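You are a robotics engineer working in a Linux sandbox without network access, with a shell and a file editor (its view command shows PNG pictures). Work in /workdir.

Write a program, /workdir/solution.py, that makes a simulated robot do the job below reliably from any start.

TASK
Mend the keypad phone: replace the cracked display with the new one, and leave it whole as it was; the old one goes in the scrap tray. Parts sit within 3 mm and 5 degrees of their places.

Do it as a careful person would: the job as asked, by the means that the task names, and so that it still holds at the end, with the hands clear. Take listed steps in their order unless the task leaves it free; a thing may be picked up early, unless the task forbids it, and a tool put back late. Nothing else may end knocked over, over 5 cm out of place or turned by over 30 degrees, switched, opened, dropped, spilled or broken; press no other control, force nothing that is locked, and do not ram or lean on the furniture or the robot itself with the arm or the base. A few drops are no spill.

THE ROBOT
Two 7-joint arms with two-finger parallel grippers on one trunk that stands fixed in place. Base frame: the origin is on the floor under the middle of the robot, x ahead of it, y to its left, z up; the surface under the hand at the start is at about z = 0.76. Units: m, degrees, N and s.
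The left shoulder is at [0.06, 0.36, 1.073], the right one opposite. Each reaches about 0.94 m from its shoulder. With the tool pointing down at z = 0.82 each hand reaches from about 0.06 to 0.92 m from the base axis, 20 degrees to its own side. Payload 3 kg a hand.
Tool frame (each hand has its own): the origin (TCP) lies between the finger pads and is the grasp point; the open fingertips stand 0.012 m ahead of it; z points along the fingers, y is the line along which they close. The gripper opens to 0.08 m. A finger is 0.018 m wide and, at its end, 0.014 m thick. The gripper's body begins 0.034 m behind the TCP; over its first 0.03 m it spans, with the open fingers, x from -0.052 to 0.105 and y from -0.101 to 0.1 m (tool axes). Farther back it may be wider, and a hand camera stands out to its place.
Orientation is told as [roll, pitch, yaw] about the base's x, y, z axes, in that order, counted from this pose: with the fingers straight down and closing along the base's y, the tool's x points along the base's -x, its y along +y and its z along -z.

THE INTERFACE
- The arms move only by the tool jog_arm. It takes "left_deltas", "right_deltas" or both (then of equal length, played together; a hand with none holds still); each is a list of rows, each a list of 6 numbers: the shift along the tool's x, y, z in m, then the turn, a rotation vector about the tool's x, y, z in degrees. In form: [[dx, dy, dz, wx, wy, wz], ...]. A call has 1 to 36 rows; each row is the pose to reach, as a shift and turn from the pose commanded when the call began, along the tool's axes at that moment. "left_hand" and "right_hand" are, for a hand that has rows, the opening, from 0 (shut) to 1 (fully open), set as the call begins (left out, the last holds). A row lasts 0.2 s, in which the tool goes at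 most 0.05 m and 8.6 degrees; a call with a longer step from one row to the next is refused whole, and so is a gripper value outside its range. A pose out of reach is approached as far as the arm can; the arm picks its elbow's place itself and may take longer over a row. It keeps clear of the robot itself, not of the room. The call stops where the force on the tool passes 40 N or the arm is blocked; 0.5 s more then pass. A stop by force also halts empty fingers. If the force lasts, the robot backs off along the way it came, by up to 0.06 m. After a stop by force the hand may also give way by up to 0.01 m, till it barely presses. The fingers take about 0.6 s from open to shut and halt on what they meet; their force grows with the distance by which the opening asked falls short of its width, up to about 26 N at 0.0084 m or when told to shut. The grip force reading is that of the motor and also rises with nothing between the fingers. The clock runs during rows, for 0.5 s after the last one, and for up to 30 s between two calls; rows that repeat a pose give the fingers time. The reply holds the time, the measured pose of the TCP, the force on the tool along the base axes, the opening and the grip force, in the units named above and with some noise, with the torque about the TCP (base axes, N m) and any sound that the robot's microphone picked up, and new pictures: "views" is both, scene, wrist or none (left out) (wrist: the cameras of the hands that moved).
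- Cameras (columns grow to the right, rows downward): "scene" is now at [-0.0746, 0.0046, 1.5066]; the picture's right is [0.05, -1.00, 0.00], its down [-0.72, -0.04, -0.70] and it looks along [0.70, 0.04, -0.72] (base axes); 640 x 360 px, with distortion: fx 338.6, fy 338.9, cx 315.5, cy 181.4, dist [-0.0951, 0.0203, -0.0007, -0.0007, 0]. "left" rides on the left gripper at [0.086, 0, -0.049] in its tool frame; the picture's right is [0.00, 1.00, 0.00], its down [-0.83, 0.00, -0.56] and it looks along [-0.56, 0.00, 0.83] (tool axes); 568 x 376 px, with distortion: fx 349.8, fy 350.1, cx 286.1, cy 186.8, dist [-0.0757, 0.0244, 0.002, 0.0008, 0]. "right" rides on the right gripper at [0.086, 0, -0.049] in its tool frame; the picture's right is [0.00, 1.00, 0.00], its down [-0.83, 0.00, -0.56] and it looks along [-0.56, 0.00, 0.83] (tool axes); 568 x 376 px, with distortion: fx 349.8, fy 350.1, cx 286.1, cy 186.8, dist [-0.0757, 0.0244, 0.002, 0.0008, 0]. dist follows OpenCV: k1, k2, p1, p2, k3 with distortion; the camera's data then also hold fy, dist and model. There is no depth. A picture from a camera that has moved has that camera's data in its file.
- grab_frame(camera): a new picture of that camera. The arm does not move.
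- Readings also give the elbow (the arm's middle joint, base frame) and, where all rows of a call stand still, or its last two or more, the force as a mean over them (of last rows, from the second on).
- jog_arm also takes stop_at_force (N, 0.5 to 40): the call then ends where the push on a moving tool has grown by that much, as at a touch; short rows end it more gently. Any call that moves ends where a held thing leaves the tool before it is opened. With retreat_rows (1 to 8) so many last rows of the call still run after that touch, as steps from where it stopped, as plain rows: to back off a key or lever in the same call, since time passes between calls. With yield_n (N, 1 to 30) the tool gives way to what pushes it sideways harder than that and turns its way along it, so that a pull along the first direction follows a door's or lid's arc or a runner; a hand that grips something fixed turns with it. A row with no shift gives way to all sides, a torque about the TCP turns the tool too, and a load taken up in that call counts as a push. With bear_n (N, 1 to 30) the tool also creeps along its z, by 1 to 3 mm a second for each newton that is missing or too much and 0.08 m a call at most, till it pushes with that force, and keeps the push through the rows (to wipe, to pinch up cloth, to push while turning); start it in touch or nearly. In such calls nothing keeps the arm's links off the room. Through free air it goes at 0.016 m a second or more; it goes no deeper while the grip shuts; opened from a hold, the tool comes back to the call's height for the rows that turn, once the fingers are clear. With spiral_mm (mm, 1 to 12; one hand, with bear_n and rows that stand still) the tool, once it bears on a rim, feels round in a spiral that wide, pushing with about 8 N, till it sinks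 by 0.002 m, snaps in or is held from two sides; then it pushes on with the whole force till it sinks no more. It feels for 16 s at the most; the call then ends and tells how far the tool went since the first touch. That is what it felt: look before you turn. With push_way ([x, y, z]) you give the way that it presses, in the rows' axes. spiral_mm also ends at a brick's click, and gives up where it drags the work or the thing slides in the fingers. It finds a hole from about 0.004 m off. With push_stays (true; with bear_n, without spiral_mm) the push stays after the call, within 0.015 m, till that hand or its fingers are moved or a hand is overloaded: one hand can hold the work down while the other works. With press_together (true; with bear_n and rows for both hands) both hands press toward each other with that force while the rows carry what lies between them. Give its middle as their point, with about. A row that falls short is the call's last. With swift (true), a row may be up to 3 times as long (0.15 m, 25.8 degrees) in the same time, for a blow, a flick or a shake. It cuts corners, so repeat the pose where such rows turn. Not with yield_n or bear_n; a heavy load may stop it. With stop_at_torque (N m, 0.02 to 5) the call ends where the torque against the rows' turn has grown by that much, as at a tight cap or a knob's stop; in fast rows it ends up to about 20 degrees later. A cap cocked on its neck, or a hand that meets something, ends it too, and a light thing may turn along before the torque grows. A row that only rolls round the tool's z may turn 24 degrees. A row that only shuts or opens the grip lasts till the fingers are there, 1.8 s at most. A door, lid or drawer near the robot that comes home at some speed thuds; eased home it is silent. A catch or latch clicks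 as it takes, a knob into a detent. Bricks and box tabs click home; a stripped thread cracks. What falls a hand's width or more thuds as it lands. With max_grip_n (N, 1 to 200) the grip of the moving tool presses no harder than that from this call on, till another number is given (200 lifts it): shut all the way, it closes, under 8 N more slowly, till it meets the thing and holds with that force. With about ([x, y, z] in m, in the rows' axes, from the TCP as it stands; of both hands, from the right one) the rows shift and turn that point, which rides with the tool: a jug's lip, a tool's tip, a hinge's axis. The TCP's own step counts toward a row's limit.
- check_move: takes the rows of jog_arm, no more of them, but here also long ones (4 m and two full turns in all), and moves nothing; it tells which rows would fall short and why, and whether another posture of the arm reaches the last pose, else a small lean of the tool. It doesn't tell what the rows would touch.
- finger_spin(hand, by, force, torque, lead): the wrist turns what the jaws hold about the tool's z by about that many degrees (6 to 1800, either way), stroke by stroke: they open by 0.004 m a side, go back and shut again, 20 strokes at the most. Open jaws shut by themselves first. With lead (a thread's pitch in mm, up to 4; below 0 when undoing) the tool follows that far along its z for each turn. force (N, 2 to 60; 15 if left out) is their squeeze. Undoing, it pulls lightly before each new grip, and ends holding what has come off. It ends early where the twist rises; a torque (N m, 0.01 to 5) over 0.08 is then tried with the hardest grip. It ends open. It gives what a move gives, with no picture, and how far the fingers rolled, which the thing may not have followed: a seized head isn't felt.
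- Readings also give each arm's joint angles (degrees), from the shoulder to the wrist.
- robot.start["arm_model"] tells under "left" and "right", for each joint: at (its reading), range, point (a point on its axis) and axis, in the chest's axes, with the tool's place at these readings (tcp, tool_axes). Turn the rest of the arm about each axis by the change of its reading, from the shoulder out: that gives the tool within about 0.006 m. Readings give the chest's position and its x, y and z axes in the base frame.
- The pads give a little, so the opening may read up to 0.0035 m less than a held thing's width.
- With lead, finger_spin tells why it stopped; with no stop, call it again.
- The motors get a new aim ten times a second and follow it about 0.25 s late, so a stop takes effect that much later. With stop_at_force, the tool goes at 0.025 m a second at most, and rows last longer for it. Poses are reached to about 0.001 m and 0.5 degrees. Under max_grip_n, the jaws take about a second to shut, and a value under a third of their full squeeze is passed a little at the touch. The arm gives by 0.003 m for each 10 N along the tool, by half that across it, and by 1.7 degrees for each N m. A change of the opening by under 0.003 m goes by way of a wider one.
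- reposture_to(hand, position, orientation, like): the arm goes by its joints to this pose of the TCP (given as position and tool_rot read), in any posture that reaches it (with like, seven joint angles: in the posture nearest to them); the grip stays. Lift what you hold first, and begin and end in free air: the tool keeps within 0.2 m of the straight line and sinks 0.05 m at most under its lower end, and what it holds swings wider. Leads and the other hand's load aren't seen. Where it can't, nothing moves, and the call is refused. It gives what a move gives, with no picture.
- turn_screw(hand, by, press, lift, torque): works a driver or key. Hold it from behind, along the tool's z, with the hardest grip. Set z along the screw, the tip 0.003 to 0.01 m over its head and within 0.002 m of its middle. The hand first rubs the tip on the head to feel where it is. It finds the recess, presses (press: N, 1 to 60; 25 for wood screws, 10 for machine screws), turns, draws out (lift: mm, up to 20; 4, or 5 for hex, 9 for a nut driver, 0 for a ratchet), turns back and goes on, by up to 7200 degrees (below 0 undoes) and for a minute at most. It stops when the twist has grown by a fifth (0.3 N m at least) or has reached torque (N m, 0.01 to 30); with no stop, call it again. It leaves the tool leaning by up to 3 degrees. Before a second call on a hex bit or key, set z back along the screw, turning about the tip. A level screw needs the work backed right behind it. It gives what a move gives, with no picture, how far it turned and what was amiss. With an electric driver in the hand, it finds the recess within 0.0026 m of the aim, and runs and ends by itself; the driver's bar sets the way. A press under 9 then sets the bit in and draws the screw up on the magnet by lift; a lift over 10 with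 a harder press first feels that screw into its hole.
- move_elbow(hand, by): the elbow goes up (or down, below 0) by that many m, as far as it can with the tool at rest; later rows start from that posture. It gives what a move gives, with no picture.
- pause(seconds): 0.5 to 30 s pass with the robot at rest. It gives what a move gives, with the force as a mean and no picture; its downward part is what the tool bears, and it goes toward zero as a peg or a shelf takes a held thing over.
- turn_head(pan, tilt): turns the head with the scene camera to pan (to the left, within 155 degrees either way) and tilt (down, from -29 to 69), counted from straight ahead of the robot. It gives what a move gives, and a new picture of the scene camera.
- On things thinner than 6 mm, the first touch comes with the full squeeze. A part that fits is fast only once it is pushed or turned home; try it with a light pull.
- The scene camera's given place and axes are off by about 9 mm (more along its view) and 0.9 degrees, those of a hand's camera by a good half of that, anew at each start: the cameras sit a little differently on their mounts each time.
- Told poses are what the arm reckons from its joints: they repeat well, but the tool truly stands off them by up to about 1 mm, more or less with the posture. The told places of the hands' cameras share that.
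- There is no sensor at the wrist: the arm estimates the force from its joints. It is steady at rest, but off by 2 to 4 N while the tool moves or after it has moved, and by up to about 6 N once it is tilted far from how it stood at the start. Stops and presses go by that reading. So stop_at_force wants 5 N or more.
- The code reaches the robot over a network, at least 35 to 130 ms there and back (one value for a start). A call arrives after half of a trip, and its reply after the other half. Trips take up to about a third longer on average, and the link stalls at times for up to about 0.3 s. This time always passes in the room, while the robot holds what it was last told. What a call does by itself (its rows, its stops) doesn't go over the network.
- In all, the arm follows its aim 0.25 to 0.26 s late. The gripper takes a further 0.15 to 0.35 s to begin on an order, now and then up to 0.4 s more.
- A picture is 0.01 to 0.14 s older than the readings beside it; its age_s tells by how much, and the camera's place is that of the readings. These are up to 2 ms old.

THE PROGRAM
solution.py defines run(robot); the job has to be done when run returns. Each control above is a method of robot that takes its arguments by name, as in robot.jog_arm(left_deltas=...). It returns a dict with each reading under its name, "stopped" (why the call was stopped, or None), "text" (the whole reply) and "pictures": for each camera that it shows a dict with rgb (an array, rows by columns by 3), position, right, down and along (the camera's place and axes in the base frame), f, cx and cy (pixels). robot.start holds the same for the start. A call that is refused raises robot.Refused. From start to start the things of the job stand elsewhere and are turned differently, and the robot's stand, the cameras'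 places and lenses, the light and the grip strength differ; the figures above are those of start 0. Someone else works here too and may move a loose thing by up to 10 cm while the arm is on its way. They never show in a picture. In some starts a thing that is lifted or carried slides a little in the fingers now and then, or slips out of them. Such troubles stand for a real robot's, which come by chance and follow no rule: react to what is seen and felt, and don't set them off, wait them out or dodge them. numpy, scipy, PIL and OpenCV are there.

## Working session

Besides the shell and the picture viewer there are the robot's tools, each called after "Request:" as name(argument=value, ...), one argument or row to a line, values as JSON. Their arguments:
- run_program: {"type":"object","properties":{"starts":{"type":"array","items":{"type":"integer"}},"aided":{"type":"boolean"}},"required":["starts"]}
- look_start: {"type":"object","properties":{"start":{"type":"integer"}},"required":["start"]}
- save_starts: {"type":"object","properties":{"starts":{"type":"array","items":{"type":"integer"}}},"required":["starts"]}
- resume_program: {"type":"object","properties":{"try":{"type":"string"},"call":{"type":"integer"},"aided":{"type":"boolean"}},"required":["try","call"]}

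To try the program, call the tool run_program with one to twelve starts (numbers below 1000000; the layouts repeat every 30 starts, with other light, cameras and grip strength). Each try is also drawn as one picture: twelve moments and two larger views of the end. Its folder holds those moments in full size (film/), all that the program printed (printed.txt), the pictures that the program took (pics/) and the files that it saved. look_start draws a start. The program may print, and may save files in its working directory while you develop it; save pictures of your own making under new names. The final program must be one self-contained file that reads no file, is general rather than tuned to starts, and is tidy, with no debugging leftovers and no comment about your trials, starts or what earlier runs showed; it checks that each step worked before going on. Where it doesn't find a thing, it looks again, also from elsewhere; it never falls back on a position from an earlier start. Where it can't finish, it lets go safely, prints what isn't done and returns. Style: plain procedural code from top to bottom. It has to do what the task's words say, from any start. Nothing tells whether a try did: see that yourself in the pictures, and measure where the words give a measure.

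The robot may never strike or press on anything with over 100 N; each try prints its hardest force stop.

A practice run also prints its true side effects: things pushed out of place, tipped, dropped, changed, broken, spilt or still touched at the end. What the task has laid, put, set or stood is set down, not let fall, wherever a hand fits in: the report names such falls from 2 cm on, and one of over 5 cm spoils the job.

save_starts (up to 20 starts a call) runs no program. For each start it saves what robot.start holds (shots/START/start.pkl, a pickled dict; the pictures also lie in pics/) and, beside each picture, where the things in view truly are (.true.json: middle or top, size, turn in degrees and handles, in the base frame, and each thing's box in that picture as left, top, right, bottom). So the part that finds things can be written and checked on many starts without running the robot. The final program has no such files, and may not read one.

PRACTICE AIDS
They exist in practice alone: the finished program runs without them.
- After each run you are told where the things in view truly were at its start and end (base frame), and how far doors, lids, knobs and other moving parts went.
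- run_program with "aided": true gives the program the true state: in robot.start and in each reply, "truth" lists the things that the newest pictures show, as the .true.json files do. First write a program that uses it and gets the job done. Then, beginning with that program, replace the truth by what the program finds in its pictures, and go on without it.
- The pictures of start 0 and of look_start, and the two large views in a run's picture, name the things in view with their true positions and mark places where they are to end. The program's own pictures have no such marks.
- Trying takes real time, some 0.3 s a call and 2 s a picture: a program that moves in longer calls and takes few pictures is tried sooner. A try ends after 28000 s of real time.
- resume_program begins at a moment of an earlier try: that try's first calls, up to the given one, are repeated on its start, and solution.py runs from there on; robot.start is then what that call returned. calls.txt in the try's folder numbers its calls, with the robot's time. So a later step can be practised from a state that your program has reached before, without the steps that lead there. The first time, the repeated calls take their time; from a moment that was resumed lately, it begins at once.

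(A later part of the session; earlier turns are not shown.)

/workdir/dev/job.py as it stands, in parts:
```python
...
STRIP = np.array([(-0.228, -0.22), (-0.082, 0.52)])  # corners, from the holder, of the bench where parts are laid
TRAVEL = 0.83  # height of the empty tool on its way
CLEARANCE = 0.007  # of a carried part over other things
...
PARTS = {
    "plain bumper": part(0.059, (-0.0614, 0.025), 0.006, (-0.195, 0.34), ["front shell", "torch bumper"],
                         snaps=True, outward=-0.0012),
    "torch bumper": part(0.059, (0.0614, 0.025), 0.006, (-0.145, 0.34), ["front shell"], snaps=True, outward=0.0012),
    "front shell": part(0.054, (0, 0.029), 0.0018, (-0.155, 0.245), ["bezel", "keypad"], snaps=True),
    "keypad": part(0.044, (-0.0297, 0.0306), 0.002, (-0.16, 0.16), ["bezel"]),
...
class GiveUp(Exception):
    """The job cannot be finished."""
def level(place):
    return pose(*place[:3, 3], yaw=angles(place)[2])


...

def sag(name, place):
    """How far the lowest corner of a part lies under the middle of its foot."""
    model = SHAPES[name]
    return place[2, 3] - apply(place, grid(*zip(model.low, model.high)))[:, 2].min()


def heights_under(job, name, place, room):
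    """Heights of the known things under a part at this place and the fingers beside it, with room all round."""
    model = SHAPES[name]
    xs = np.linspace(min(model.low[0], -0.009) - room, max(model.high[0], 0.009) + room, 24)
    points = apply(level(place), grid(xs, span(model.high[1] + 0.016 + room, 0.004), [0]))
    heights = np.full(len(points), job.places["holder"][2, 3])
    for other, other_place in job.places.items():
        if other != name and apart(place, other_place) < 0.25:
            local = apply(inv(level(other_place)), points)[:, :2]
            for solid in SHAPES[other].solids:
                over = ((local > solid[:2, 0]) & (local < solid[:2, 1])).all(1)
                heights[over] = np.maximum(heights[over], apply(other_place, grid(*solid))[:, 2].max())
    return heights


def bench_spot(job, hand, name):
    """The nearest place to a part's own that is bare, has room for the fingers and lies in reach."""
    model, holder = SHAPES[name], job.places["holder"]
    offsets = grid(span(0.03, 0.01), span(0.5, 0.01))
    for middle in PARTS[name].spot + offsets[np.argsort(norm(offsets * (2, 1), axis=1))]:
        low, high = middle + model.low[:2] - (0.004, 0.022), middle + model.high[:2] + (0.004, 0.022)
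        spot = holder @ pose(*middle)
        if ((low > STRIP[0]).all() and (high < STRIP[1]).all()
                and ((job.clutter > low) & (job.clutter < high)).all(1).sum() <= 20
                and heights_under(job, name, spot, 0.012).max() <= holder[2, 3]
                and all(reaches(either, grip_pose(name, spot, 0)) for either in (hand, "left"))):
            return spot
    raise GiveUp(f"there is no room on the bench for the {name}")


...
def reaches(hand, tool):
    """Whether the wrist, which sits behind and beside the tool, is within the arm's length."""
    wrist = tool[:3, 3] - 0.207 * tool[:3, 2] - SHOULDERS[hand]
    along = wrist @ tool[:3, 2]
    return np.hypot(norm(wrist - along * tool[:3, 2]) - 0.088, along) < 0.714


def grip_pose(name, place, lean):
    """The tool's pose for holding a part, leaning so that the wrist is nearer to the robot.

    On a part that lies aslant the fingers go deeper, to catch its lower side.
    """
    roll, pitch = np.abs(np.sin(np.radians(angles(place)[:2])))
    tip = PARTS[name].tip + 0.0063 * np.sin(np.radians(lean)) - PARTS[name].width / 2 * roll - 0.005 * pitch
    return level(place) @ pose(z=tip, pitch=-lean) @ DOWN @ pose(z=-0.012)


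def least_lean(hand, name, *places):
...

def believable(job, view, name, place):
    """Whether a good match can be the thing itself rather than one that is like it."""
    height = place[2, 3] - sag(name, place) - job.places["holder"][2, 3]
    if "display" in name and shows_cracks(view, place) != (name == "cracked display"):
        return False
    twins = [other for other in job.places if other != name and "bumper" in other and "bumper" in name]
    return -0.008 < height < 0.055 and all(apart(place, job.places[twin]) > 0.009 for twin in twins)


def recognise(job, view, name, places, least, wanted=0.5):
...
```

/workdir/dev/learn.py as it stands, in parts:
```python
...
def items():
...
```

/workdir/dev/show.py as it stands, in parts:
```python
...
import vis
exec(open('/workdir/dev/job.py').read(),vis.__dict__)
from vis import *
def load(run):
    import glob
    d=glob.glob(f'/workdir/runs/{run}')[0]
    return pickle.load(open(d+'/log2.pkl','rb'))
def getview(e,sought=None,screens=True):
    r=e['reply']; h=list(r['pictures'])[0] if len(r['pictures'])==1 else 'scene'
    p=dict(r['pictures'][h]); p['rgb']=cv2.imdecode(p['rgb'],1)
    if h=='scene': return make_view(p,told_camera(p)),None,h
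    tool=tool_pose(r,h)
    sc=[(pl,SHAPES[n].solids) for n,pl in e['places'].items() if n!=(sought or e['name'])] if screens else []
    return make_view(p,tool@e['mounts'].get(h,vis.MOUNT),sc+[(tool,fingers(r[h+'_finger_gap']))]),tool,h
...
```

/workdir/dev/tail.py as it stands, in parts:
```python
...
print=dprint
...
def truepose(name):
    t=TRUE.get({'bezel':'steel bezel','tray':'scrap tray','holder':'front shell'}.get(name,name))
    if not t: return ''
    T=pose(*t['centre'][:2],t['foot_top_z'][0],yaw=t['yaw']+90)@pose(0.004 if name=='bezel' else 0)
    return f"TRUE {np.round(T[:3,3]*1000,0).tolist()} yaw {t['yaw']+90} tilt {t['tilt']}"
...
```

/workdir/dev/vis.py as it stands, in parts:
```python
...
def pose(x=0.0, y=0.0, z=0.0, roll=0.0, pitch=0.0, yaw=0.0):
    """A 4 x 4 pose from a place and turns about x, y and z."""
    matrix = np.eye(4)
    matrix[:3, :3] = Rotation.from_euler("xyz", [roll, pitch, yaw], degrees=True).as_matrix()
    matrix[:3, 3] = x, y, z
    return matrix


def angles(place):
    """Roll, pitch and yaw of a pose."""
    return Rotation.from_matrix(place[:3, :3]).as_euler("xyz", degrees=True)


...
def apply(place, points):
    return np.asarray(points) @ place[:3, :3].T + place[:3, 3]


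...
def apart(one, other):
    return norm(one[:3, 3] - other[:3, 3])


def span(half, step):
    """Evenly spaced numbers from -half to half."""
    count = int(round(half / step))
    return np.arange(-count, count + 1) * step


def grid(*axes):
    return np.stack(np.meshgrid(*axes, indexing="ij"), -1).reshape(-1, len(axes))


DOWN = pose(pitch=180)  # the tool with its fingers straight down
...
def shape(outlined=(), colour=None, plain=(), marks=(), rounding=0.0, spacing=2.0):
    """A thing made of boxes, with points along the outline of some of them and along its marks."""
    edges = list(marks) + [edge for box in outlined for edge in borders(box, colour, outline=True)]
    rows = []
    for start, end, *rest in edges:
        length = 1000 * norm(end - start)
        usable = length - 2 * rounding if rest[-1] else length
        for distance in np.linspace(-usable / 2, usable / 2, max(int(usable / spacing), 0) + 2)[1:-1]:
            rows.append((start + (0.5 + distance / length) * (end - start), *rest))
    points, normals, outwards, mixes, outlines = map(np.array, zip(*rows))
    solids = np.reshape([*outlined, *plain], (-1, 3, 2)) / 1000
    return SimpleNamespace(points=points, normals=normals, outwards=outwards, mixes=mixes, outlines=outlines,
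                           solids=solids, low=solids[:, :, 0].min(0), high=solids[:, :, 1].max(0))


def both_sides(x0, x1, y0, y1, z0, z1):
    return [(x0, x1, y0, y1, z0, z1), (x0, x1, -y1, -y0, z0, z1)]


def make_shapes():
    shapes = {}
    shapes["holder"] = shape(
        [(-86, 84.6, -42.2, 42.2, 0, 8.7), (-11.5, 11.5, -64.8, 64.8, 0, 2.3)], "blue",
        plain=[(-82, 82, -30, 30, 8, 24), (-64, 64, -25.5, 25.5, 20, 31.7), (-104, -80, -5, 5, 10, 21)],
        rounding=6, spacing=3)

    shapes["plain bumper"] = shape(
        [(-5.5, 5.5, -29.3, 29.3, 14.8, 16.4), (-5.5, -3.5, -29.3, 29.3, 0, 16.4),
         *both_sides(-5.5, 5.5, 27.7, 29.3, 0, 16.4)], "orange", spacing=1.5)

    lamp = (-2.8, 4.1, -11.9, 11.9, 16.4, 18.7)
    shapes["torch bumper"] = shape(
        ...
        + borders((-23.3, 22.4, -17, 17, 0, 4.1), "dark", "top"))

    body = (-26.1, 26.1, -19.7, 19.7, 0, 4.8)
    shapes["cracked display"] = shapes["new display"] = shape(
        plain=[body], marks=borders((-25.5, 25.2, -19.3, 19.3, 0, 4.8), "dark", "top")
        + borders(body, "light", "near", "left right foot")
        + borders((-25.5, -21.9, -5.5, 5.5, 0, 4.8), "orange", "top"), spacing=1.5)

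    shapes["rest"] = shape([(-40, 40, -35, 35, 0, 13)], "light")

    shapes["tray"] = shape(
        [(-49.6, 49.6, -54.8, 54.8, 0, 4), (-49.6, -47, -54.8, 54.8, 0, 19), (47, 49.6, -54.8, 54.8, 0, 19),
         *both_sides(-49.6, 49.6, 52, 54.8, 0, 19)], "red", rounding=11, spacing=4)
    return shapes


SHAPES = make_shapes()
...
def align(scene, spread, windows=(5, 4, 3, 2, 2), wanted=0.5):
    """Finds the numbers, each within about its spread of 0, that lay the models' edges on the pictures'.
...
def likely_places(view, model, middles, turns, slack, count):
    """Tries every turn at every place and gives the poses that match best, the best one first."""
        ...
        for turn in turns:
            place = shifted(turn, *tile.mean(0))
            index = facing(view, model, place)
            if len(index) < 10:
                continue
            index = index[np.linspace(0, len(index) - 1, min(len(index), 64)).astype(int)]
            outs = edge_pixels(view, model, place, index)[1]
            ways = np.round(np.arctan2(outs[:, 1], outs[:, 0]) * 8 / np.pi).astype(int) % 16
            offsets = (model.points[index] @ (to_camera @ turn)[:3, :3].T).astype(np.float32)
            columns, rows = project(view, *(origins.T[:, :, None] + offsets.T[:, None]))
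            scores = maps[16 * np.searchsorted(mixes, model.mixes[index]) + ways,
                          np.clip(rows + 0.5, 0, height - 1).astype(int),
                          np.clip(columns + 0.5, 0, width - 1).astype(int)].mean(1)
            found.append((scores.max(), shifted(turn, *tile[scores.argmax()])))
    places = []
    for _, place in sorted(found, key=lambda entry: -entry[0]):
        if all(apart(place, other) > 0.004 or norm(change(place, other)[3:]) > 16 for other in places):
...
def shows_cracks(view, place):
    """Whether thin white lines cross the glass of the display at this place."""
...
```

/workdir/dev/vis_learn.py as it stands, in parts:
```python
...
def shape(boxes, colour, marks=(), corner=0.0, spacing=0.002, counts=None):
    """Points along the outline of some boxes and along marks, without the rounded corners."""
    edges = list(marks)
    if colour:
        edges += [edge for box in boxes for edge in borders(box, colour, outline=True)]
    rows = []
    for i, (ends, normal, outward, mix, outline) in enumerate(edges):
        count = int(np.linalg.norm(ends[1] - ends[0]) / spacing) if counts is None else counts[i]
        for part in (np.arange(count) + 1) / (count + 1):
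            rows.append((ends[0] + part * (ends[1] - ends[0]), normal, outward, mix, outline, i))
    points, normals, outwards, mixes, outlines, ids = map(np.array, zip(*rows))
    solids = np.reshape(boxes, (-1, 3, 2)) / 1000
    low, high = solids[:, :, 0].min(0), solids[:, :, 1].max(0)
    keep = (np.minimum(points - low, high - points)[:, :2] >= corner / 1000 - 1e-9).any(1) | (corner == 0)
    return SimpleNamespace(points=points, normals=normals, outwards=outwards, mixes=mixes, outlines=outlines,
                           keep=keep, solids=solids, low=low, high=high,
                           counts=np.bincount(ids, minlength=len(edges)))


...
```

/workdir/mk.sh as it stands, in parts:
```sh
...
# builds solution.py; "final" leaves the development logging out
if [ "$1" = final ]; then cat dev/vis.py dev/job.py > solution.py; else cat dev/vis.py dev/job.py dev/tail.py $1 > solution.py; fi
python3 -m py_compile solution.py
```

View /workdir/m1.png

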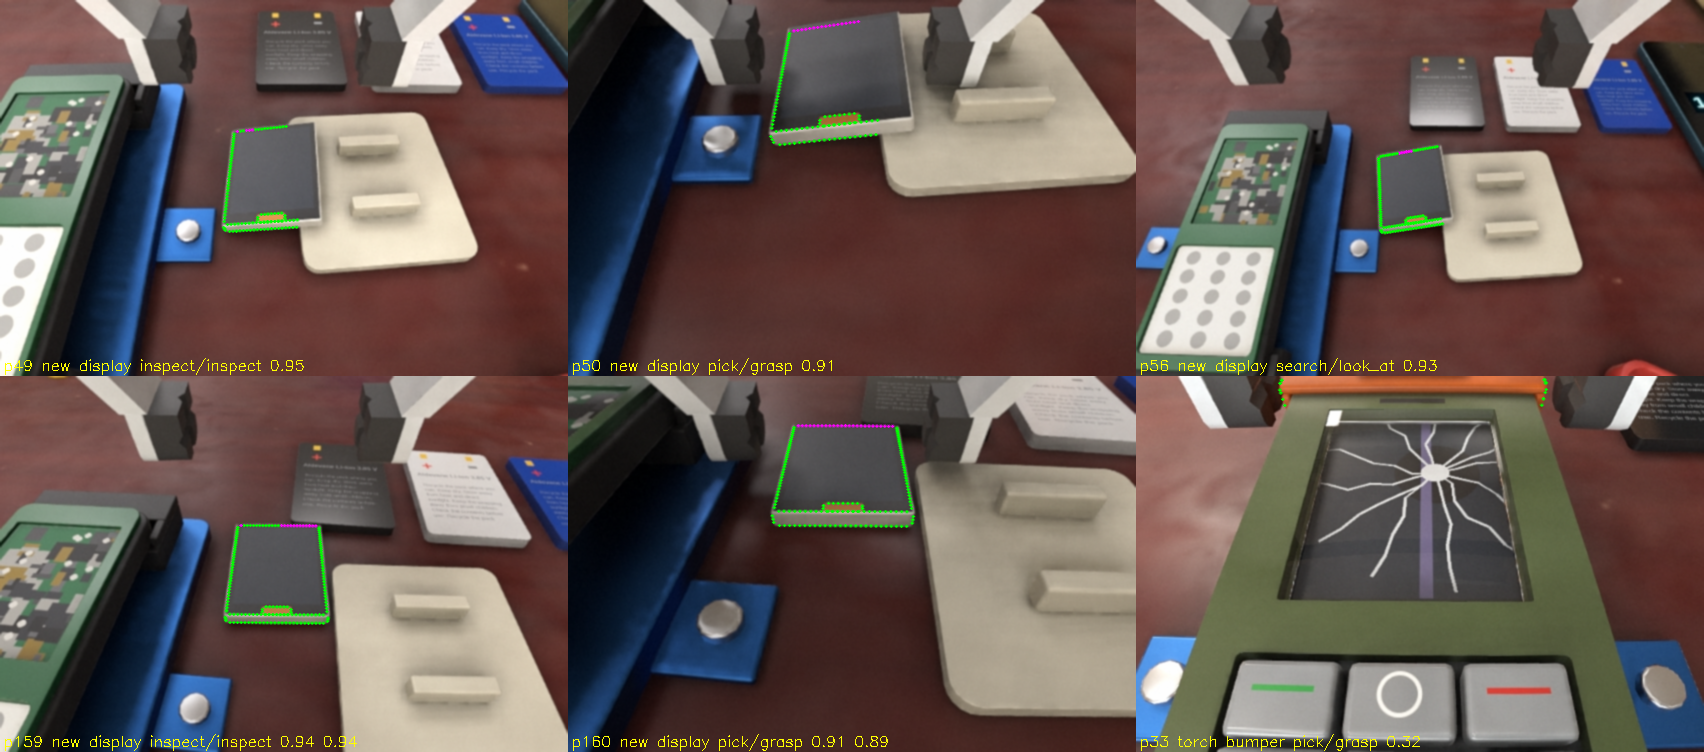

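```bash
cd /workdir && cp dev/job.py dev/job_v2.py && cp dev/vis.py dev/vis_v2.py && python3 - <<'EOF'
v=open('dev/vis.py').read()
def repv(a,b):
    global v
    assert v.count(a)==1,(v.count(a),a)
    v=v.replace(a,b)
repv('''def angles(place):
    """Roll, pitch and yaw of a pose."""
    return Rotation.from_matrix(place[:3, :3]).as_euler("xyz", degrees=True)
''','''def turned(roll, pitch, yaw):
    """A turn that first pitches a thing about its own y, by any angle, then rolls and yaws it."""
    return pose(roll=roll, yaw=yaw) @ pose(pitch=pitch)


def angles(place):
    """The roll, pitch and yaw by which a pose is turned."""
    return Rotation.from_matrix(place[:3, :3]).as_euler("yxz", degrees=True)[[1, 0, 2]]
''')
repv('''    return SimpleNamespace(points=points, normals=normals, outwards=outwards, mixes=mixes, outlines=outlines,
                           solids=solids, low=solids[:, :, 0].min(0), high=solids[:, :, 1].max(0))''','''    low, high = solids[:, :, 0].min(0), solids[:, :, 1].max(0)
    return SimpleNamespace(points=points, normals=normals, outwards=outwards, mixes=mixes, outlines=outlines,
                           solids=solids, low=low, high=high, corners=grid(*zip(low, high)))''')
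repv('''        plain=[(-82, 82, -30, 30, 8, 24), (-64, 64, -25.5, 25.5, 20, 31.7), (-104, -80, -5, 5, 10, 21)],''','''        plain=[(-82, 82, -30, 30, 8, 24), (-64, 64, -25.5, 25.5, 20, 31.7), (-104, -80, -5, 5, 10, 21),
               *both_sides(-4.5, 4.5, 49, 58, 0, 7)],''')
repv('''shape([(-40, 40, -35, 35, 0, 13)], "light")''','''shape([(-40, 40, -35, 35, 0, 5), (-19, 19, -14, 14, 0, 13)], "light")''')
repv('''            offsets = (model.points[index] @ (to_camera @ turn)[:3, :3].T).astype(np.float32)''','''            offsets = (apply(turn, model.points[index]) @ to_camera[:3, :3].T).astype(np.float32)''')
open('dev/vis.py','w').write(v)

j=open('dev/job.py').read()
def rep(a,b):
    global j
    assert j.count(a)==1,(j.count(a),a)
    j=j.replace(a,b)
def repfun(name,new):
    global j
    a=j.index('def '+name+'('); b=j.find('\n\n\n',a); b=len(j)-1 if b<0 else b
    j=j[:a]+new.strip('\n')+j[b:]
rep('''TRAVEL = 0.83 ''','''EDGE = -0.2  # this far before the holder's middle the hand can lean out over the edge of the bench
TRAVEL = 0.83 ''')
repfun('sag','''
def sag(name, place):
    """How far the lowest corner of a part lies under the middle of its foot."""
    return place[2, 3] - apply(place, SHAPES[name].corners)[:, 2].min()


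def tipped(place):
    """By how many degrees, in whole quarter turns, a part has tipped over about its y."""
    return 90 * round(angles(place)[1] / 90)


def lying(name, pitch):
    """The pose of a part that has tipped over by this much, from the middle of the side it lies on."""
    corners = apply(pose(pitch=pitch), SHAPES[name].corners)
    return pose(-corners[:, 0].mean(), 0, -corners[:, 2].min(), pitch=pitch) if pitch else pose()


def base(name, place):
    """The pose of the side that a part lies on."""
    return place @ inv(lying(name, tipped(place)))


def ground(job, name, points):
    """Heights of the known things, but for this one, at some points."""
    heights = np.full(len(points), job.places["holder"][2, 3])
    for other, place in job.places.items():
        if other != name and norm(points.mean(0) - place[:3, 3]) < 0.25:
            local = apply(inv(level(place)), points)[:, :2]
            for solid in SHAPES[other].solids:
                corners = apply(inv(level(place)) @ place, grid(*solid))
                under = ((local > corners.min(0)[:2]) & (local < corners.max(0)[:2])).all(1)
                heights[under] = np.maximum(heights[under], place[2, 3] + corners[:, 2].max())
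    return heights
''')
repfun('heights_under','''
def heights_under(job, name, place, room):
    """Heights of the known things under a part at this place and the fingers beside it, with room all round."""
    model = SHAPES[name]
    xs = np.linspace(min(model.low[0], -0.01) - room, max(model.high[0], 0.01) + room, 24)
    ys = span(model.high[1] + 0.016 + room, 0.004)
    return ground(job, name, apply(level(base(name, place)), grid(xs, ys, [0])))
''')
repfun('bench_spot','''
def bench_spot(job, hand, name, at_edge):
    """The nearest place to a part's own, or to the edge before that, that is bare, roomy and in reach."""
    model, holder, (x, y) = SHAPES[name], job.places["holder"], PARTS[name].spot
    middles = grid([EDGE] if at_edge else x + span(0.03, 0.01), y + span(0.5, 0.01))
    for middle in middles[np.argsort(norm((middles - (x, y)) * (2, 1), axis=1))]:
        low, high = middle + model.low[:2] - (0.004, 0.022), middle + model.high[:2] + (0.004, 0.022)
        spot = holder @ pose(*middle)
        if ((low > STRIP[0]).all() and (high < STRIP[1]).all()
                and ((job.clutter > low) & (job.clutter < high)).all(1).sum() <= 20
                and heights_under(job, name, spot, 0.025 if at_edge else 0.012).max() <= holder[2, 3]
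                and all(reaches(either, grip_pose(name, spot, 0)) for either in (hand, "left"))):
            return spot
    raise GiveUp(f"there is no room on the bench for the {name}")
''')
repfun('grip_pose','''
def grip_pose(name, place, lean):
    """The tool's pose for holding a part, leaning so that the wrist is nearer to the robot."""
    under = base(name, place)
    roll, pitch, yaw = angles(under)
    tip = 0.003 if tipped(place) else PARTS[name].tip - 0.005 * abs(np.sin(np.radians(pitch)))
    tip += 0.0063 * np.sin(np.radians(lean))
    return (pose(*under[:3, 3], roll=np.clip(roll, -12, 12), yaw=yaw) @ pose(z=tip, pitch=-lean)
            @ DOWN @ pose(z=-0.012))
''')
repfun('believable','''
def believable(job, view, name, place):
    """Whether a good match can be the thing itself rather than one that is like it."""
    height = place[2, 3] - sag(name, place) - job.places["holder"][2, 3]
    if "display" in name and shows_cracks(view, place) != (name == "cracked display"):
        return False
    twins = [other for other in job.places if other != name and "bumper" in other and "bumper" in name]
    return -0.008 < height < 0.055 and all(apart(place, job.places[twin]) > 0.02 for twin in twins)
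''')
open('dev/job.py','w').write(j)
EOF
cd dev && cat > t7.py <<'EOF'
from show import *
import glob,os,time
def stances(v,name,bench,mid,reach=0.03):
    out=[]
    for p in (0,-90,90,180):
        turns=[pose(yaw=y)@lying(name,p) for y in span(22.5,7.5)]
        pl=likely_places(v,SHAPES[name],np.r_[mid[:2],bench]+grid(span(reach,0.002),span(reach,0.002),[0]),turns,3,2)
        best=[]
        for q in pl:
            B=base(name,q); L=lying(name,p)
            n,s=align(lambda n:[(v,SHAPES[name],B@pose(*n[:3],yaw=n[3])@L)],(0.004,0.004,ZS,5),wanted=0.3)
            best.append((s[0],(B[2,3]+n[2]-bench)*1000))
        out.append('%.2f/%+.0f'%max(best))
    return ' '.join(out)
for ZS in (0.004,0.00005):
  print('zs',ZS)
  for run,idx in (('014_start7',[17,18,19,20,24,25,26,27]),('014_start10',None),('014_start4',None)):
    L=load(run)['log']
    for i,e in enumerate(L):
        if (i in idx if idx else e['name'] and 'bumper' in e['name'] and e['stack'][-1] in('release','inspect')):
            tr=[t for t in e['reply']['truth'] if t['name']==e['name']]
            if not tr or tr[0]['foot_top_z'][0]>0.77: continue
            v,tool,h=getview(e); print(run[4:],i,e['name'][:5],e['stack'][-1],tr[0]['tilt'],stances(v,e['name'],e['places']['holder'][2,3],np.array(tr[0]['centre'])))
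EOF
python3 t7.py
```

```text
zs 0.004
start7 17 plain see_held 90 0.45/-1 0.97/-1 0.48/-1 0.47/-1
start7 18 plain look_at 90 0.55/-5 0.97/-0 0.70/-0 0.46/-5
start7 19 plain look_at 90 0.56/-3 0.98/-0 0.57/+0 0.53/-0
start7 20 plain inspect 90 0.50/-1 0.98/-1 0.52/-1 0.54/-1
start7 24 plain release 90 0.50/-6 0.99/-1 0.55/-1 0.50/-4
start7 25 plain look_at 90 0.66/-1 0.97/+0 0.70/-0 0.64/-0
start7 26 plain look_at 90 0.60/-4 0.97/-0 0.57/+0 0.59/-1
start7 27 plain inspect 90 0.50/-1 0.98/-1 0.52/-1 0.53/-1
start10 18 plain release 0 0.98/-1 0.62/-1 0.61/+5 0.97/-1
start10 23 torch release 0 0.88/-1 0.27/-1 0.50/-1 0.62/+1
start10 72 torch inspect 0 0.90/-1 0.27/-1 0.51/-1 0.61/+2
start10 88 plain inspect 0 0.99/-1 0.62/-1 0.57/+1 0.98/-1
start4 18 plain release 0 0.98/-1 0.62/-1 0.56/+1 0.98/-1
start4 23 torch release 0 0.88/-1 0.24/-1 0.45/-1 0.59/-1
start4 74 torch inspect 0 0.86/-1 0.24/-1 0.47/-1 0.59/-0
start4 80 plain inspect 0 0.98/-1 0.62/-1 0.61/+5 0.98/-1
zs 5e-05
start7 17 plain see_held 90 0.38/-0 0.78/-0 0.42/-0 0.42/-0
start7 18 plain look_at 90 0.61/-0 0.97/-0 0.69/+0 0.61/-0
start7 19 plain look_at 90 0.51/-0 0.97/-0 0.56/+0 0.52/-0
start7 20 plain inspect 90 0.44/-0 0.90/-0 0.49/-0 0.49/-0
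start7 24 plain release 90 0.41/-0 0.91/-0 0.53/-0 0.45/-0
start7 25 plain look_at 90 0.65/-0 0.97/+0 0.70/+0 0.64/-0
start7 26 plain look_at 90 0.57/-0 0.97/-0 0.58/+0 0.57/-0
start7 27 plain inspect 90 0.46/-0 0.90/-0 0.49/-0 0.50/-0
start10 18 plain release 0 0.92/-0 0.61/-0 0.55/+0 0.92/-0
start10 23 torch release 0 0.86/-0 0.26/+0 0.50/+0 0.60/+0
start10 72 torch inspect 0 0.87/-0 0.27/-0 0.49/+0 0.57/+0
start10 88 plain inspect 0 0.95/-0 0.62/-0 0.52/+0 0.95/-0
start4 18 plain release 0 0.90/-0 0.61/-0 0.50/+0 0.90/-0
start4 23 torch release 0 0.81/-0 0.25/+0 0.46/+0 0.58/+0
start4 74 torch inspect 0 0.81/-0 0.24/+0 0.46/+0 0.59/+0
start4 80 plain inspect 0 0.93/-0 0.61/-0 0.50/+0 0.93/-0
```

```bash
cd /workdir; ls; ls dev; cat mk.sh; wc -l dev/vis.py dev/job.py; cat dev/vis.py
```

```text
__pycache__
dev
m1.png
m2.png
m3.png
m_scene.png
mk.sh
mont.py
pics
runs
shots
solution.py
start0
sumr.sh
tab.py
tr.sh
D.json
a1.py
data.py
draw.py
drop.py
e1.py
e2.py
e3.py
e4.py
e5.py
e6.py
getpics.py
hist.py
items.pkl
job.py
job_v1.py
job_v2.py
learn.py
lib.py
mods.py
rect.py
show.py
t1.py
t2.py
t3.py
t4.py
t5.py
t6.py
t7.py
tail.py
topview.py
vis.py
vis_learn.py
vis_v1.py
vis_v2.py
#!/bin/bash
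# builds solution.py; "final" leaves the development logging out
if [ "$1" = final ]; then cat dev/vis.py dev/job.py > solution.py; else cat dev/vis.py dev/job.py dev/tail.py $1 > solution.py; fi
python3 -m py_compile solution.py
  389 dev/vis.py
  705 dev/job.py
 1094 total
"""Replaces the cracked display of a keypad phone.

The left hand takes the phone apart from the top down and lays the parts on bare bench, puts the
cracked display in the scrap tray, fits the new one and puts the parts back in reverse order. The
right hand helps where the left one does not reach. Things are found, on the bench and between the
fingers, by laying models of their edges on the pictures of the hand cameras.

Lengths are in metres (those of the shapes in mm) and angles in degrees. A thing's own axes start
in the middle of its foot: x runs along the phone toward the torch, y across it, z up.
"""
from itertools import product
from types import SimpleNamespace

import cv2
import numpy as np
from numpy.linalg import inv, norm
from scipy.spatial.transform import Rotation

# ------------------------------------------------------------------ poses


def pose(x=0.0, y=0.0, z=0.0, roll=0.0, pitch=0.0, yaw=0.0):
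    """A 4 x 4 pose from a place and turns about x, y and z."""
    matrix = np.eye(4)
    matrix[:3, :3] = Rotation.from_euler("xyz", [roll, pitch, yaw], degrees=True).as_matrix()
    matrix[:3, 3] = x, y, z
    return matrix


def turned(roll, pitch, yaw):
    """A turn that first pitches a thing about its own y, by any angle, then rolls and yaws it."""
    return pose(roll=roll, yaw=yaw) @ pose(pitch=pitch)


def angles(place):
    """The roll, pitch and yaw by which a pose is turned."""
    return Rotation.from_matrix(place[:3, :3]).as_euler("yxz", degrees=True)[[1, 0, 2]]


def tilt(place):
    return np.degrees(np.arccos(np.clip(place[2, 2], -1, 1)))


def shifted(place, x=0.0, y=0.0, z=0.0):
    """The pose moved along the base's axes."""
    return pose(x, y, z) @ place


def apply(place, points):
    return np.asarray(points) @ place[:3, :3].T + place[:3, 3]


def change(start, end):
    """The shift and the rotation vector that lead from one pose to another, in the first one's axes."""
    step = inv(start) @ end
    return np.r_[step[:3, 3], Rotation.from_matrix(step[:3, :3]).as_rotvec(degrees=True)]


def between(start, end, part):
    step, partly = change(start, end) * part, np.eye(4)
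    partly[:3, 3], partly[:3, :3] = step[:3], Rotation.from_rotvec(step[3:], degrees=True).as_matrix()
    return start @ partly


def apart(one, other):
    return norm(one[:3, 3] - other[:3, 3])


def span(half, step):
    """Evenly spaced numbers from -half to half."""
    count = int(round(half / step))
    return np.arange(-count, count + 1) * step


def grid(*axes):
    return np.stack(np.meshgrid(*axes, indexing="ij"), -1).reshape(-1, len(axes))


DOWN = pose(pitch=180)  # the tool with its fingers straight down

# ------------------------------------------------------------------ shapes

# Mixes of red, green and blue in which a surface stands out from what lies beside it.
COLOURS = {"light": (0, 0.5, 0.5), "dark": (0, -0.5, -0.5), "orange": (0.7, 0, -0.7),
           "green": (-0.8, 1.6, -0.8), "blue": (-0.6, 0, 0.6), "red": (0.8, -0.4, -0.4)}
MIXES = np.array(list(COLOURS.values()), np.float32)
FACES = {"near": (0, 0), "far": (0, 1), "right": (1, 0), "left": (1, 1), "foot": (2, 0), "top": (2, 1)}
ALL = " ".join(FACES)


def borders(box, colour, faces=ALL, sides=ALL, outline=False):
    """Edges round some faces of a box (x0, x1, y0, y1, z0, z1).

    An outline edge counts only where the shape is seen against its background.
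    """
    box = np.reshape(box, (3, 2)) / 1000
    edges = []
    for face, side in product(faces.split(), sides.split()):
        (axis, end), (side_axis, side_end) = FACES[face], FACES[side]
        if side_axis != axis:
            ends = box.T.copy()
            ends[:, axis], ends[:, side_axis] = box[axis, end], box[side_axis, side_end]
            normal, outward = np.eye(3)[axis] * (2 * end - 1), np.eye(3)[side_axis] * (2 * side_end - 1)
            edges.append((*ends, normal, outward, list(COLOURS).index(colour), outline))
    return edges


def shape(outlined=(), colour=None, plain=(), marks=(), rounding=0.0, spacing=2.0):
    """A thing made of boxes, with points along the outline of some of them and along its marks."""
    edges = list(marks) + [edge for box in outlined for edge in borders(box, colour, outline=True)]
    rows = []
    for start, end, *rest in edges:
        length = 1000 * norm(end - start)
        usable = length - 2 * rounding if rest[-1] else length
        for distance in np.linspace(-usable / 2, usable / 2, max(int(usable / spacing), 0) + 2)[1:-1]:
            rows.append((start + (0.5 + distance / length) * (end - start), *rest))
    points, normals, outwards, mixes, outlines = map(np.array, zip(*rows))
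    solids = np.reshape([*outlined, *plain], (-1, 3, 2)) / 1000
    low, high = solids[:, :, 0].min(0), solids[:, :, 1].max(0)
    return SimpleNamespace(points=points, normals=normals, outwards=outwards, mixes=mixes, outlines=outlines,
                           solids=solids, low=low, high=high, corners=grid(*zip(low, high)))


def both_sides(x0, x1, y0, y1, z0, z1):
    return [(x0, x1, y0, y1, z0, z1), (x0, x1, -y1, -y0, z0, z1)]


def make_shapes():
    shapes = {}
    shapes["holder"] = shape(
        [(-86, 84.6, -42.2, 42.2, 0, 8.7), (-11.5, 11.5, -64.8, 64.8, 0, 2.3)], "blue",
        plain=[(-82, 82, -30, 30, 8, 24), (-64, 64, -25.5, 25.5, 20, 31.7), (-104, -80, -5, 5, 10, 21),
               *both_sides(-4.5, 4.5, 49, 58, 0, 7)],
        rounding=6, spacing=3)

    shapes["plain bumper"] = shape(
        [(-5.5, 5.5, -29.3, 29.3, 14.8, 16.4), (-5.5, -3.5, -29.3, 29.3, 0, 16.4),
         *both_sides(-5.5, 5.5, 27.7, 29.3, 0, 16.4)], "orange", spacing=1.5)

    lamp = (-2.8, 4.1, -11.9, 11.9, 16.4, 18.7)
    shapes["torch bumper"] = shape(
        [(-6.9, 6.9, -29.4, 29.4, 14.8, 16.4), (4.9, 6.9, -29.4, 29.4, 0, 16.4),
         *both_sides(-6.9, 6.9, 27.8, 29.4, 0, 16.4)], "orange", plain=[lamp],
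        marks=borders(lamp, "light", "top", "left right far") + borders(lamp, "light", "near", "foot")
        + borders((-6.9, 6.9, -27.8, 27.8, 14.8, 16.4), "orange", "near", "foot"), spacing=1.5)

    shapes["front shell"] = shape(
        [(-64.6, -55, -26.8, 26.8, 7.5, 10.5), (-4.2, 2.2, -26.8, 26.8, 7.5, 10.5),
         (49.1, 64.6, -26.8, 26.8, 7.5, 10.5), (-64.6, -63, -26.8, 26.8, 0, 10.5), (63, 64.6, -26.8, 26.8, 0, 10.5),
         *both_sides(-64.6, 2.2, 21, 26.8, 7.5, 10.5), *both_sides(-4.2, 64.6, 17.9, 26.8, 7.5, 10.5),
         *both_sides(-64.6, 64.6, 25.3, 26.8, 0, 10.5)], "green", rounding=8, spacing=3)

    keys = [(x - 4.8, x + 4.8, y - 6, y + 6, 0, 9.5) for x, y in grid(np.arange(5) * 9.71 - 20, span(13.4, 13.4))]
    shapes["keypad"] = shape(
        [(-27.1, 27.1, -21.7, 21.7, 0, 2.4)], "light", plain=[(-24.8, 23.6, -19.4, 19.4, 0, 9.5)],
        marks=[edge for key in keys for edge in borders(key, "light", "top", "left right far")],
        rounding=2, spacing=2.5)

    frame, tab = (-27.7, 27.7, -21.8, 21.8, 0, 4.1), (-36.2, -28.7, -12.1, 12.1, 0, 0.3)
    shapes["bezel"] = shape(
        plain=[tab, (-27.7, -23.3, -21.8, 21.8, 0, 4.1), (22.4, 27.7, -21.8, 21.8, 0, 4.1),
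               *both_sides(-27.7, 27.7, 17, 21.8, 3.4, 4.1)],
        marks=borders(frame, "light", "top", "left right far") + borders(tab, "light", "top", "left right near")
        + borders((-23.3, 22.4, -17, 17, 0, 4.1), "dark", "top"))

    body = (-26.1, 26.1, -19.7, 19.7, 0, 4.8)
    shapes["cracked display"] = shapes["new display"] = shape(
        plain=[body], marks=borders((-25.5, 25.2, -19.3, 19.3, 0, 4.8), "dark", "top")
        + borders(body, "light", "near", "left right foot")
        + borders((-25.5, -21.9, -5.5, 5.5, 0, 4.8), "orange", "top"), spacing=1.5)

    shapes["rest"] = shape([(-40, 40, -35, 35, 0, 5), (-19, 19, -14, 14, 0, 13)], "light")

    shapes["tray"] = shape(
        [(-49.6, 49.6, -54.8, 54.8, 0, 4), (-49.6, -47, -54.8, 54.8, 0, 19), (47, 49.6, -54.8, 54.8, 0, 19),
         *both_sides(-49.6, 49.6, 52, 54.8, 0, 19)], "red", rounding=11, spacing=4)
    return shapes


SHAPES = make_shapes()


def fingertips(gap):
    """The white stripes on the fingertips, in the tool's axes."""
    stripes = both_sides(-9, 9.1, 500 * gap + 9.4, 500 * gap + 14.3, -5.5, 9.9)
    return shape(plain=stripes, spacing=0.8,
                 marks=[edge for stripe in stripes for edge in borders(stripe, "light", "far", "left right top")])


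def fingers(gap):
    """The solid parts of the fingers, in the tool's axes."""
    return np.reshape(both_sides(-9.5, 9.5, 500 * gap + 1.5, 500 * gap + 15, -40, 10)
                      + both_sides(-9.5, 9.5, 500 * gap + 8, 500 * gap + 30, -40, -6), (-1, 3, 2)) / 1000


def crossing(eye, points, solids):
    """Where the ray from the eye through each point first meets a solid: 1 at the point, inf if never."""
    reach = (solids - eye[:, None]).T[..., None] / ((points - eye).T[:, None] + 1e-12)
    enter, leave = np.minimum(*reach).max(0), np.maximum(*reach).min(0)
    return np.where((enter < leave) & (leave > 0), enter, np.inf).min(0)


# ------------------------------------------------------------------ pictures


def make_view(picture, camera, screens=()):
    """A picture with its camera's pose and the solids, as (place, boxes), that may hide things in it."""
    return SimpleNamespace(image=cv2.GaussianBlur(picture["rgb"].astype(np.float32), (0, 0), 0.7),
                           lens=[float(picture[key]) for key in ("f", "fy", "cx", "cy")],
                           dist=[float(k) for k in picture["dist"]], camera=camera, screens=list(screens), maps={})


def told_camera(picture):
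    camera = np.eye(4)
    camera[:3] = np.column_stack([picture[key] for key in ("right", "down", "along", "position")])
    return camera


def project(view, x, y, z):
    """Column and row of points that are given along the camera's axes."""
    (fx, fy, cx, cy), (k1, k2, p1, p2, k3) = view.lens, view.dist
    z = np.maximum(z, 0.005)
    x, y = x / z, y / z
    r2 = np.minimum(x * x + y * y, 2)
    scale = 1 + r2 * (k1 + r2 * (k2 + r2 * k3)) + 2 * (p1 * y + p2 * x)
    return fx * (x * scale + p2 * r2) + cx, fy * (y * scale + p1 * r2) + cy


def pixels(view, place, points):
    """Where the points of a thing at this place lie in the picture."""
    return np.stack(project(view, *np.moveaxis(apply(inv(view.camera) @ place, points), -1, 0)), -1)


def sample(image, spots):
    spots = spots.astype(np.float32)
    return cv2.remap(image, spots[..., 0], spots[..., 1], cv2.INTER_LINEAR, borderMode=cv2.BORDER_REPLICATE)


def in_sight(view, place, points):
    """Which points are in the picture and not hidden."""
    spots = pixels(view, place, points)
    seen = ((spots > 3) & (spots < np.array(view.image.shape[1::-1]) - 4)).all(1)
    for screen, solids in view.screens:
        to_screen = inv(screen)
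        seen &= crossing((to_screen @ view.camera)[:3, 3], apply(to_screen @ place, points), solids) > 1
    return seen


def facing(view, model, place):
    """Indices of the points whose edges the thing itself shows to the camera."""
    eye = (inv(place) @ view.camera)[:3, 3]
    to_eye = eye - model.points
    index = np.flatnonzero(((to_eye * model.normals).sum(1) > 0)
                           & ~(model.outlines & ((to_eye * model.outwards).sum(1) > 0)))
    outlines = model.outlines[index]
    outside = model.points[index] + 0.0004 * (model.normals[index] + model.outwards[index] * outlines[:, None])
    meets = crossing(eye, outside, model.solids)
    return index[np.where(outlines, np.isinf(meets), meets > 1)]


def edge_pixels(view, model, place, index):
    """The pixels of some of a model's points, and the way out of their faces in the picture."""
    spots = pixels(view, place, model.points[index])
    ahead = model.points[index] + 0.0005 * np.cross(model.normals[index], model.outwards[index])
    along = pixels(view, place, ahead) - spots
    return spots, along[:, ::-1] * (-1, 1) / (norm(along, axis=1, keepdims=True) + 1e-9)


def nearest_edges(view, mixes, spots, outs, window):
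    """How far outward a matching edge lies from each spot (px), and how clear it is (0 to 1)."""
    if len(spots) == 0:
        return np.zeros(0), np.zeros(0)
    steps = span(window + 1, 0.5)
    lines = spots[:, None] + steps[:, None] * outs[:, None]
    aside = (outs[:, ::-1] * (-1, 1))[:, None]
    colours = sum(sample(view.image, lines + shift * aside) for shift in (-1.5, 0, 1.5)) / 3
    profile = np.einsum("nsc,nc->ns", colours, MIXES[mixes])
    fall = profile[:, :-2] - profile[:, 2:]
    before, here, after = fall[:, :-2], fall[:, 1:-1], fall[:, 2:]
    peak = (here > 1) & (here >= before) & (here > after)
    offsets = peak * (steps[2:-2] + 0.25 * (after - before) / np.maximum(2 * here - before - after, 1e-6))
    clear = peak * here / (np.abs(here) + 6)
    best = np.arange(len(spots)), np.argmax(clear * np.exp(-0.5 * (offsets / window) ** 2), 1)
    return offsets[best], clear[best]


def align(scene, spread, windows=(5, 4, 3, 2, 2), wanted=0.5):
    """Finds the numbers, each within about its spread of 0, that lay the models' edges on the pictures'.

    scene(numbers) lists (view, model, place). Also gives, for each of these, the share of its
    points that met an edge, with each colour counting alike, and marked down where less than the
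    wanted part of them is in sight.
    """
    spread = np.array(spread, float)
    guess, units = np.zeros(len(spread)), np.eye(len(spread))
    for window in windows:
        nudged = [scene((guess + 0.01 * unit) * spread) for unit in units]
        found, sights = [], []
        for k, (view, model, place) in enumerate(scene(guess * spread)):
            shown = facing(view, model, place)
            index = shown[in_sight(view, place, model.points[shown])]
            spots, outs = edge_pixels(view, model, place, index)
            slope = [((pixels(other[k][0], other[k][2], model.points[index]) - spots) * outs).sum(1) / 0.01
                     for other in nudged]
            found.append((*nearest_edges(view, model.mixes[index], spots, outs, window), np.transpose(slope)))
            sights.append((model.mixes[index], min(len(index) / max(wanted * len(shown), 20), 1)))
        miss, clear, slope = map(np.concatenate, zip(*found))
        step = np.zeros(len(guess))
        for width in (window, window / 2, window / 4, window / 4):
            trust = clear / (1 + ((miss - slope @ step) / width) ** 2) ** 2
            step = np.linalg.solve(slope.T * trust @ slope + units, slope.T @ (trust * miss) - guess)
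        guess += step
    shares = []
    for (miss, clear, slope), (mixes, enough) in zip(found, sights):
        met = np.minimum(2 * clear, 1) * np.exp(-0.5 * (miss - slope @ step) ** 2)
        weights = 1 / np.maximum(np.bincount(mixes)[mixes], 16)
        shares.append(enough * (met @ weights) / max(weights.sum(), 1e-9))
    return guess * spread, shares


def edge_maps(view, mix, slack):
    """For each of 16 directions, how clearly the colour falls off that way within slack pixels."""
    if (mix, slack) not in view.maps:
        level = view.image @ MIXES[mix]
        across, down = (cv2.Sobel(level, cv2.CV_32F, *order, scale=-1 / 8) for order in ((1, 0), (0, 1)))
        steep = np.hypot(across, down) + 1e-6
        clear = 255 * steep ** 2 / (steep ** 2 + 16)
        disc = cv2.getStructuringElement(cv2.MORPH_ELLIPSE, (2 * slack + 1,) * 2)
        maps = np.zeros((16, *level.shape), np.uint8)
        for k, way in enumerate(np.arange(16) * np.pi / 8):
            agree = np.clip((float(np.cos(way)) * across + float(np.sin(way)) * down) / steep * 7 - 5.8, 0, 1)
            near = cv2.GaussianBlur(cv2.dilate(clear * agree, disc), (0, 0), slack / 2)
            maps[k, 1:-1, 1:-1] = near[1:-1, 1:-1]
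        view.maps[mix, slack] = maps
    return view.maps[mix, slack]


def likely_places(view, model, middles, turns, slack, count):
    """Tries every turn at every place and gives the poses that match best, the best one first."""
    mixes = np.unique(model.mixes)
    maps = np.concatenate([edge_maps(view, mix, slack) for mix in mixes])
    height, width = maps.shape[1:]
    to_camera = inv(view.camera)
    tiles = np.unique(((middles - middles.min(0)) // (0.08, 0.08, 0.06)) @ (10000, 100, 1), return_inverse=True)[1]
    found = []
    for tile in (middles[tiles == k] for k in range(tiles.max() + 1)):
        origins = apply(to_camera, tile).astype(np.float32)
        for turn in turns:
            place = shifted(turn, *tile.mean(0))
            index = facing(view, model, place)
            if len(index) < 10:
                continue
            index = index[np.linspace(0, len(index) - 1, min(len(index), 64)).astype(int)]
            outs = edge_pixels(view, model, place, index)[1]
            ways = np.round(np.arctan2(outs[:, 1], outs[:, 0]) * 8 / np.pi).astype(int) % 16
            offsets = (apply(turn, model.points[index]) @ to_camera[:3, :3].T).astype(np.float32)
            columns, rows = project(view, *(origins.T[:, :, None] + offsets.T[:, None]))
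            scores = maps[16 * np.searchsorted(mixes, model.mixes[index]) + ways,
                          np.clip(rows + 0.5, 0, height - 1).astype(int),
                          np.clip(columns + 0.5, 0, width - 1).astype(int)].mean(1)
            found.append((scores.max(), shifted(turn, *tile[scores.argmax()])))
    places = []
    for _, place in sorted(found, key=lambda entry: -entry[0]):
        if all(apart(place, other) > 0.004 or norm(change(place, other)[3:]) > 16 for other in places):
            places.append(place)
            if len(places) == count:
                break
    return places


def best_fit(view, model, places, spread, wanted=0.5):
    """Fits the model from each of these poses. Gives (share, pose) for each, the best one first."""
    fits = []
    for place in places:
        numbers, shares = align(lambda numbers: [(view, model, place @ pose(*numbers))], spread, wanted=wanted)
        fits.append((shares[0], place @ pose(*numbers)))
    return sorted(fits, key=lambda fit: -fit[0])


def shows_cracks(view, place):
    """Whether thin white lines cross the glass of the display at this place."""
    xs, ys = span(0.018, 0.0004), span(0.015, 0.0004)
    points = grid(xs, ys, [0.0048])
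    glass = sample(view.image[..., 1], pixels(view, place, points).reshape(len(xs), len(ys), 2))
    lines = cv2.morphologyEx(glass, cv2.MORPH_TOPHAT, np.ones((9, 9))).ravel() > 20
    seen = in_sight(view, place, points)
    return lines[seen].sum() > 0.04 * seen.sum()
```

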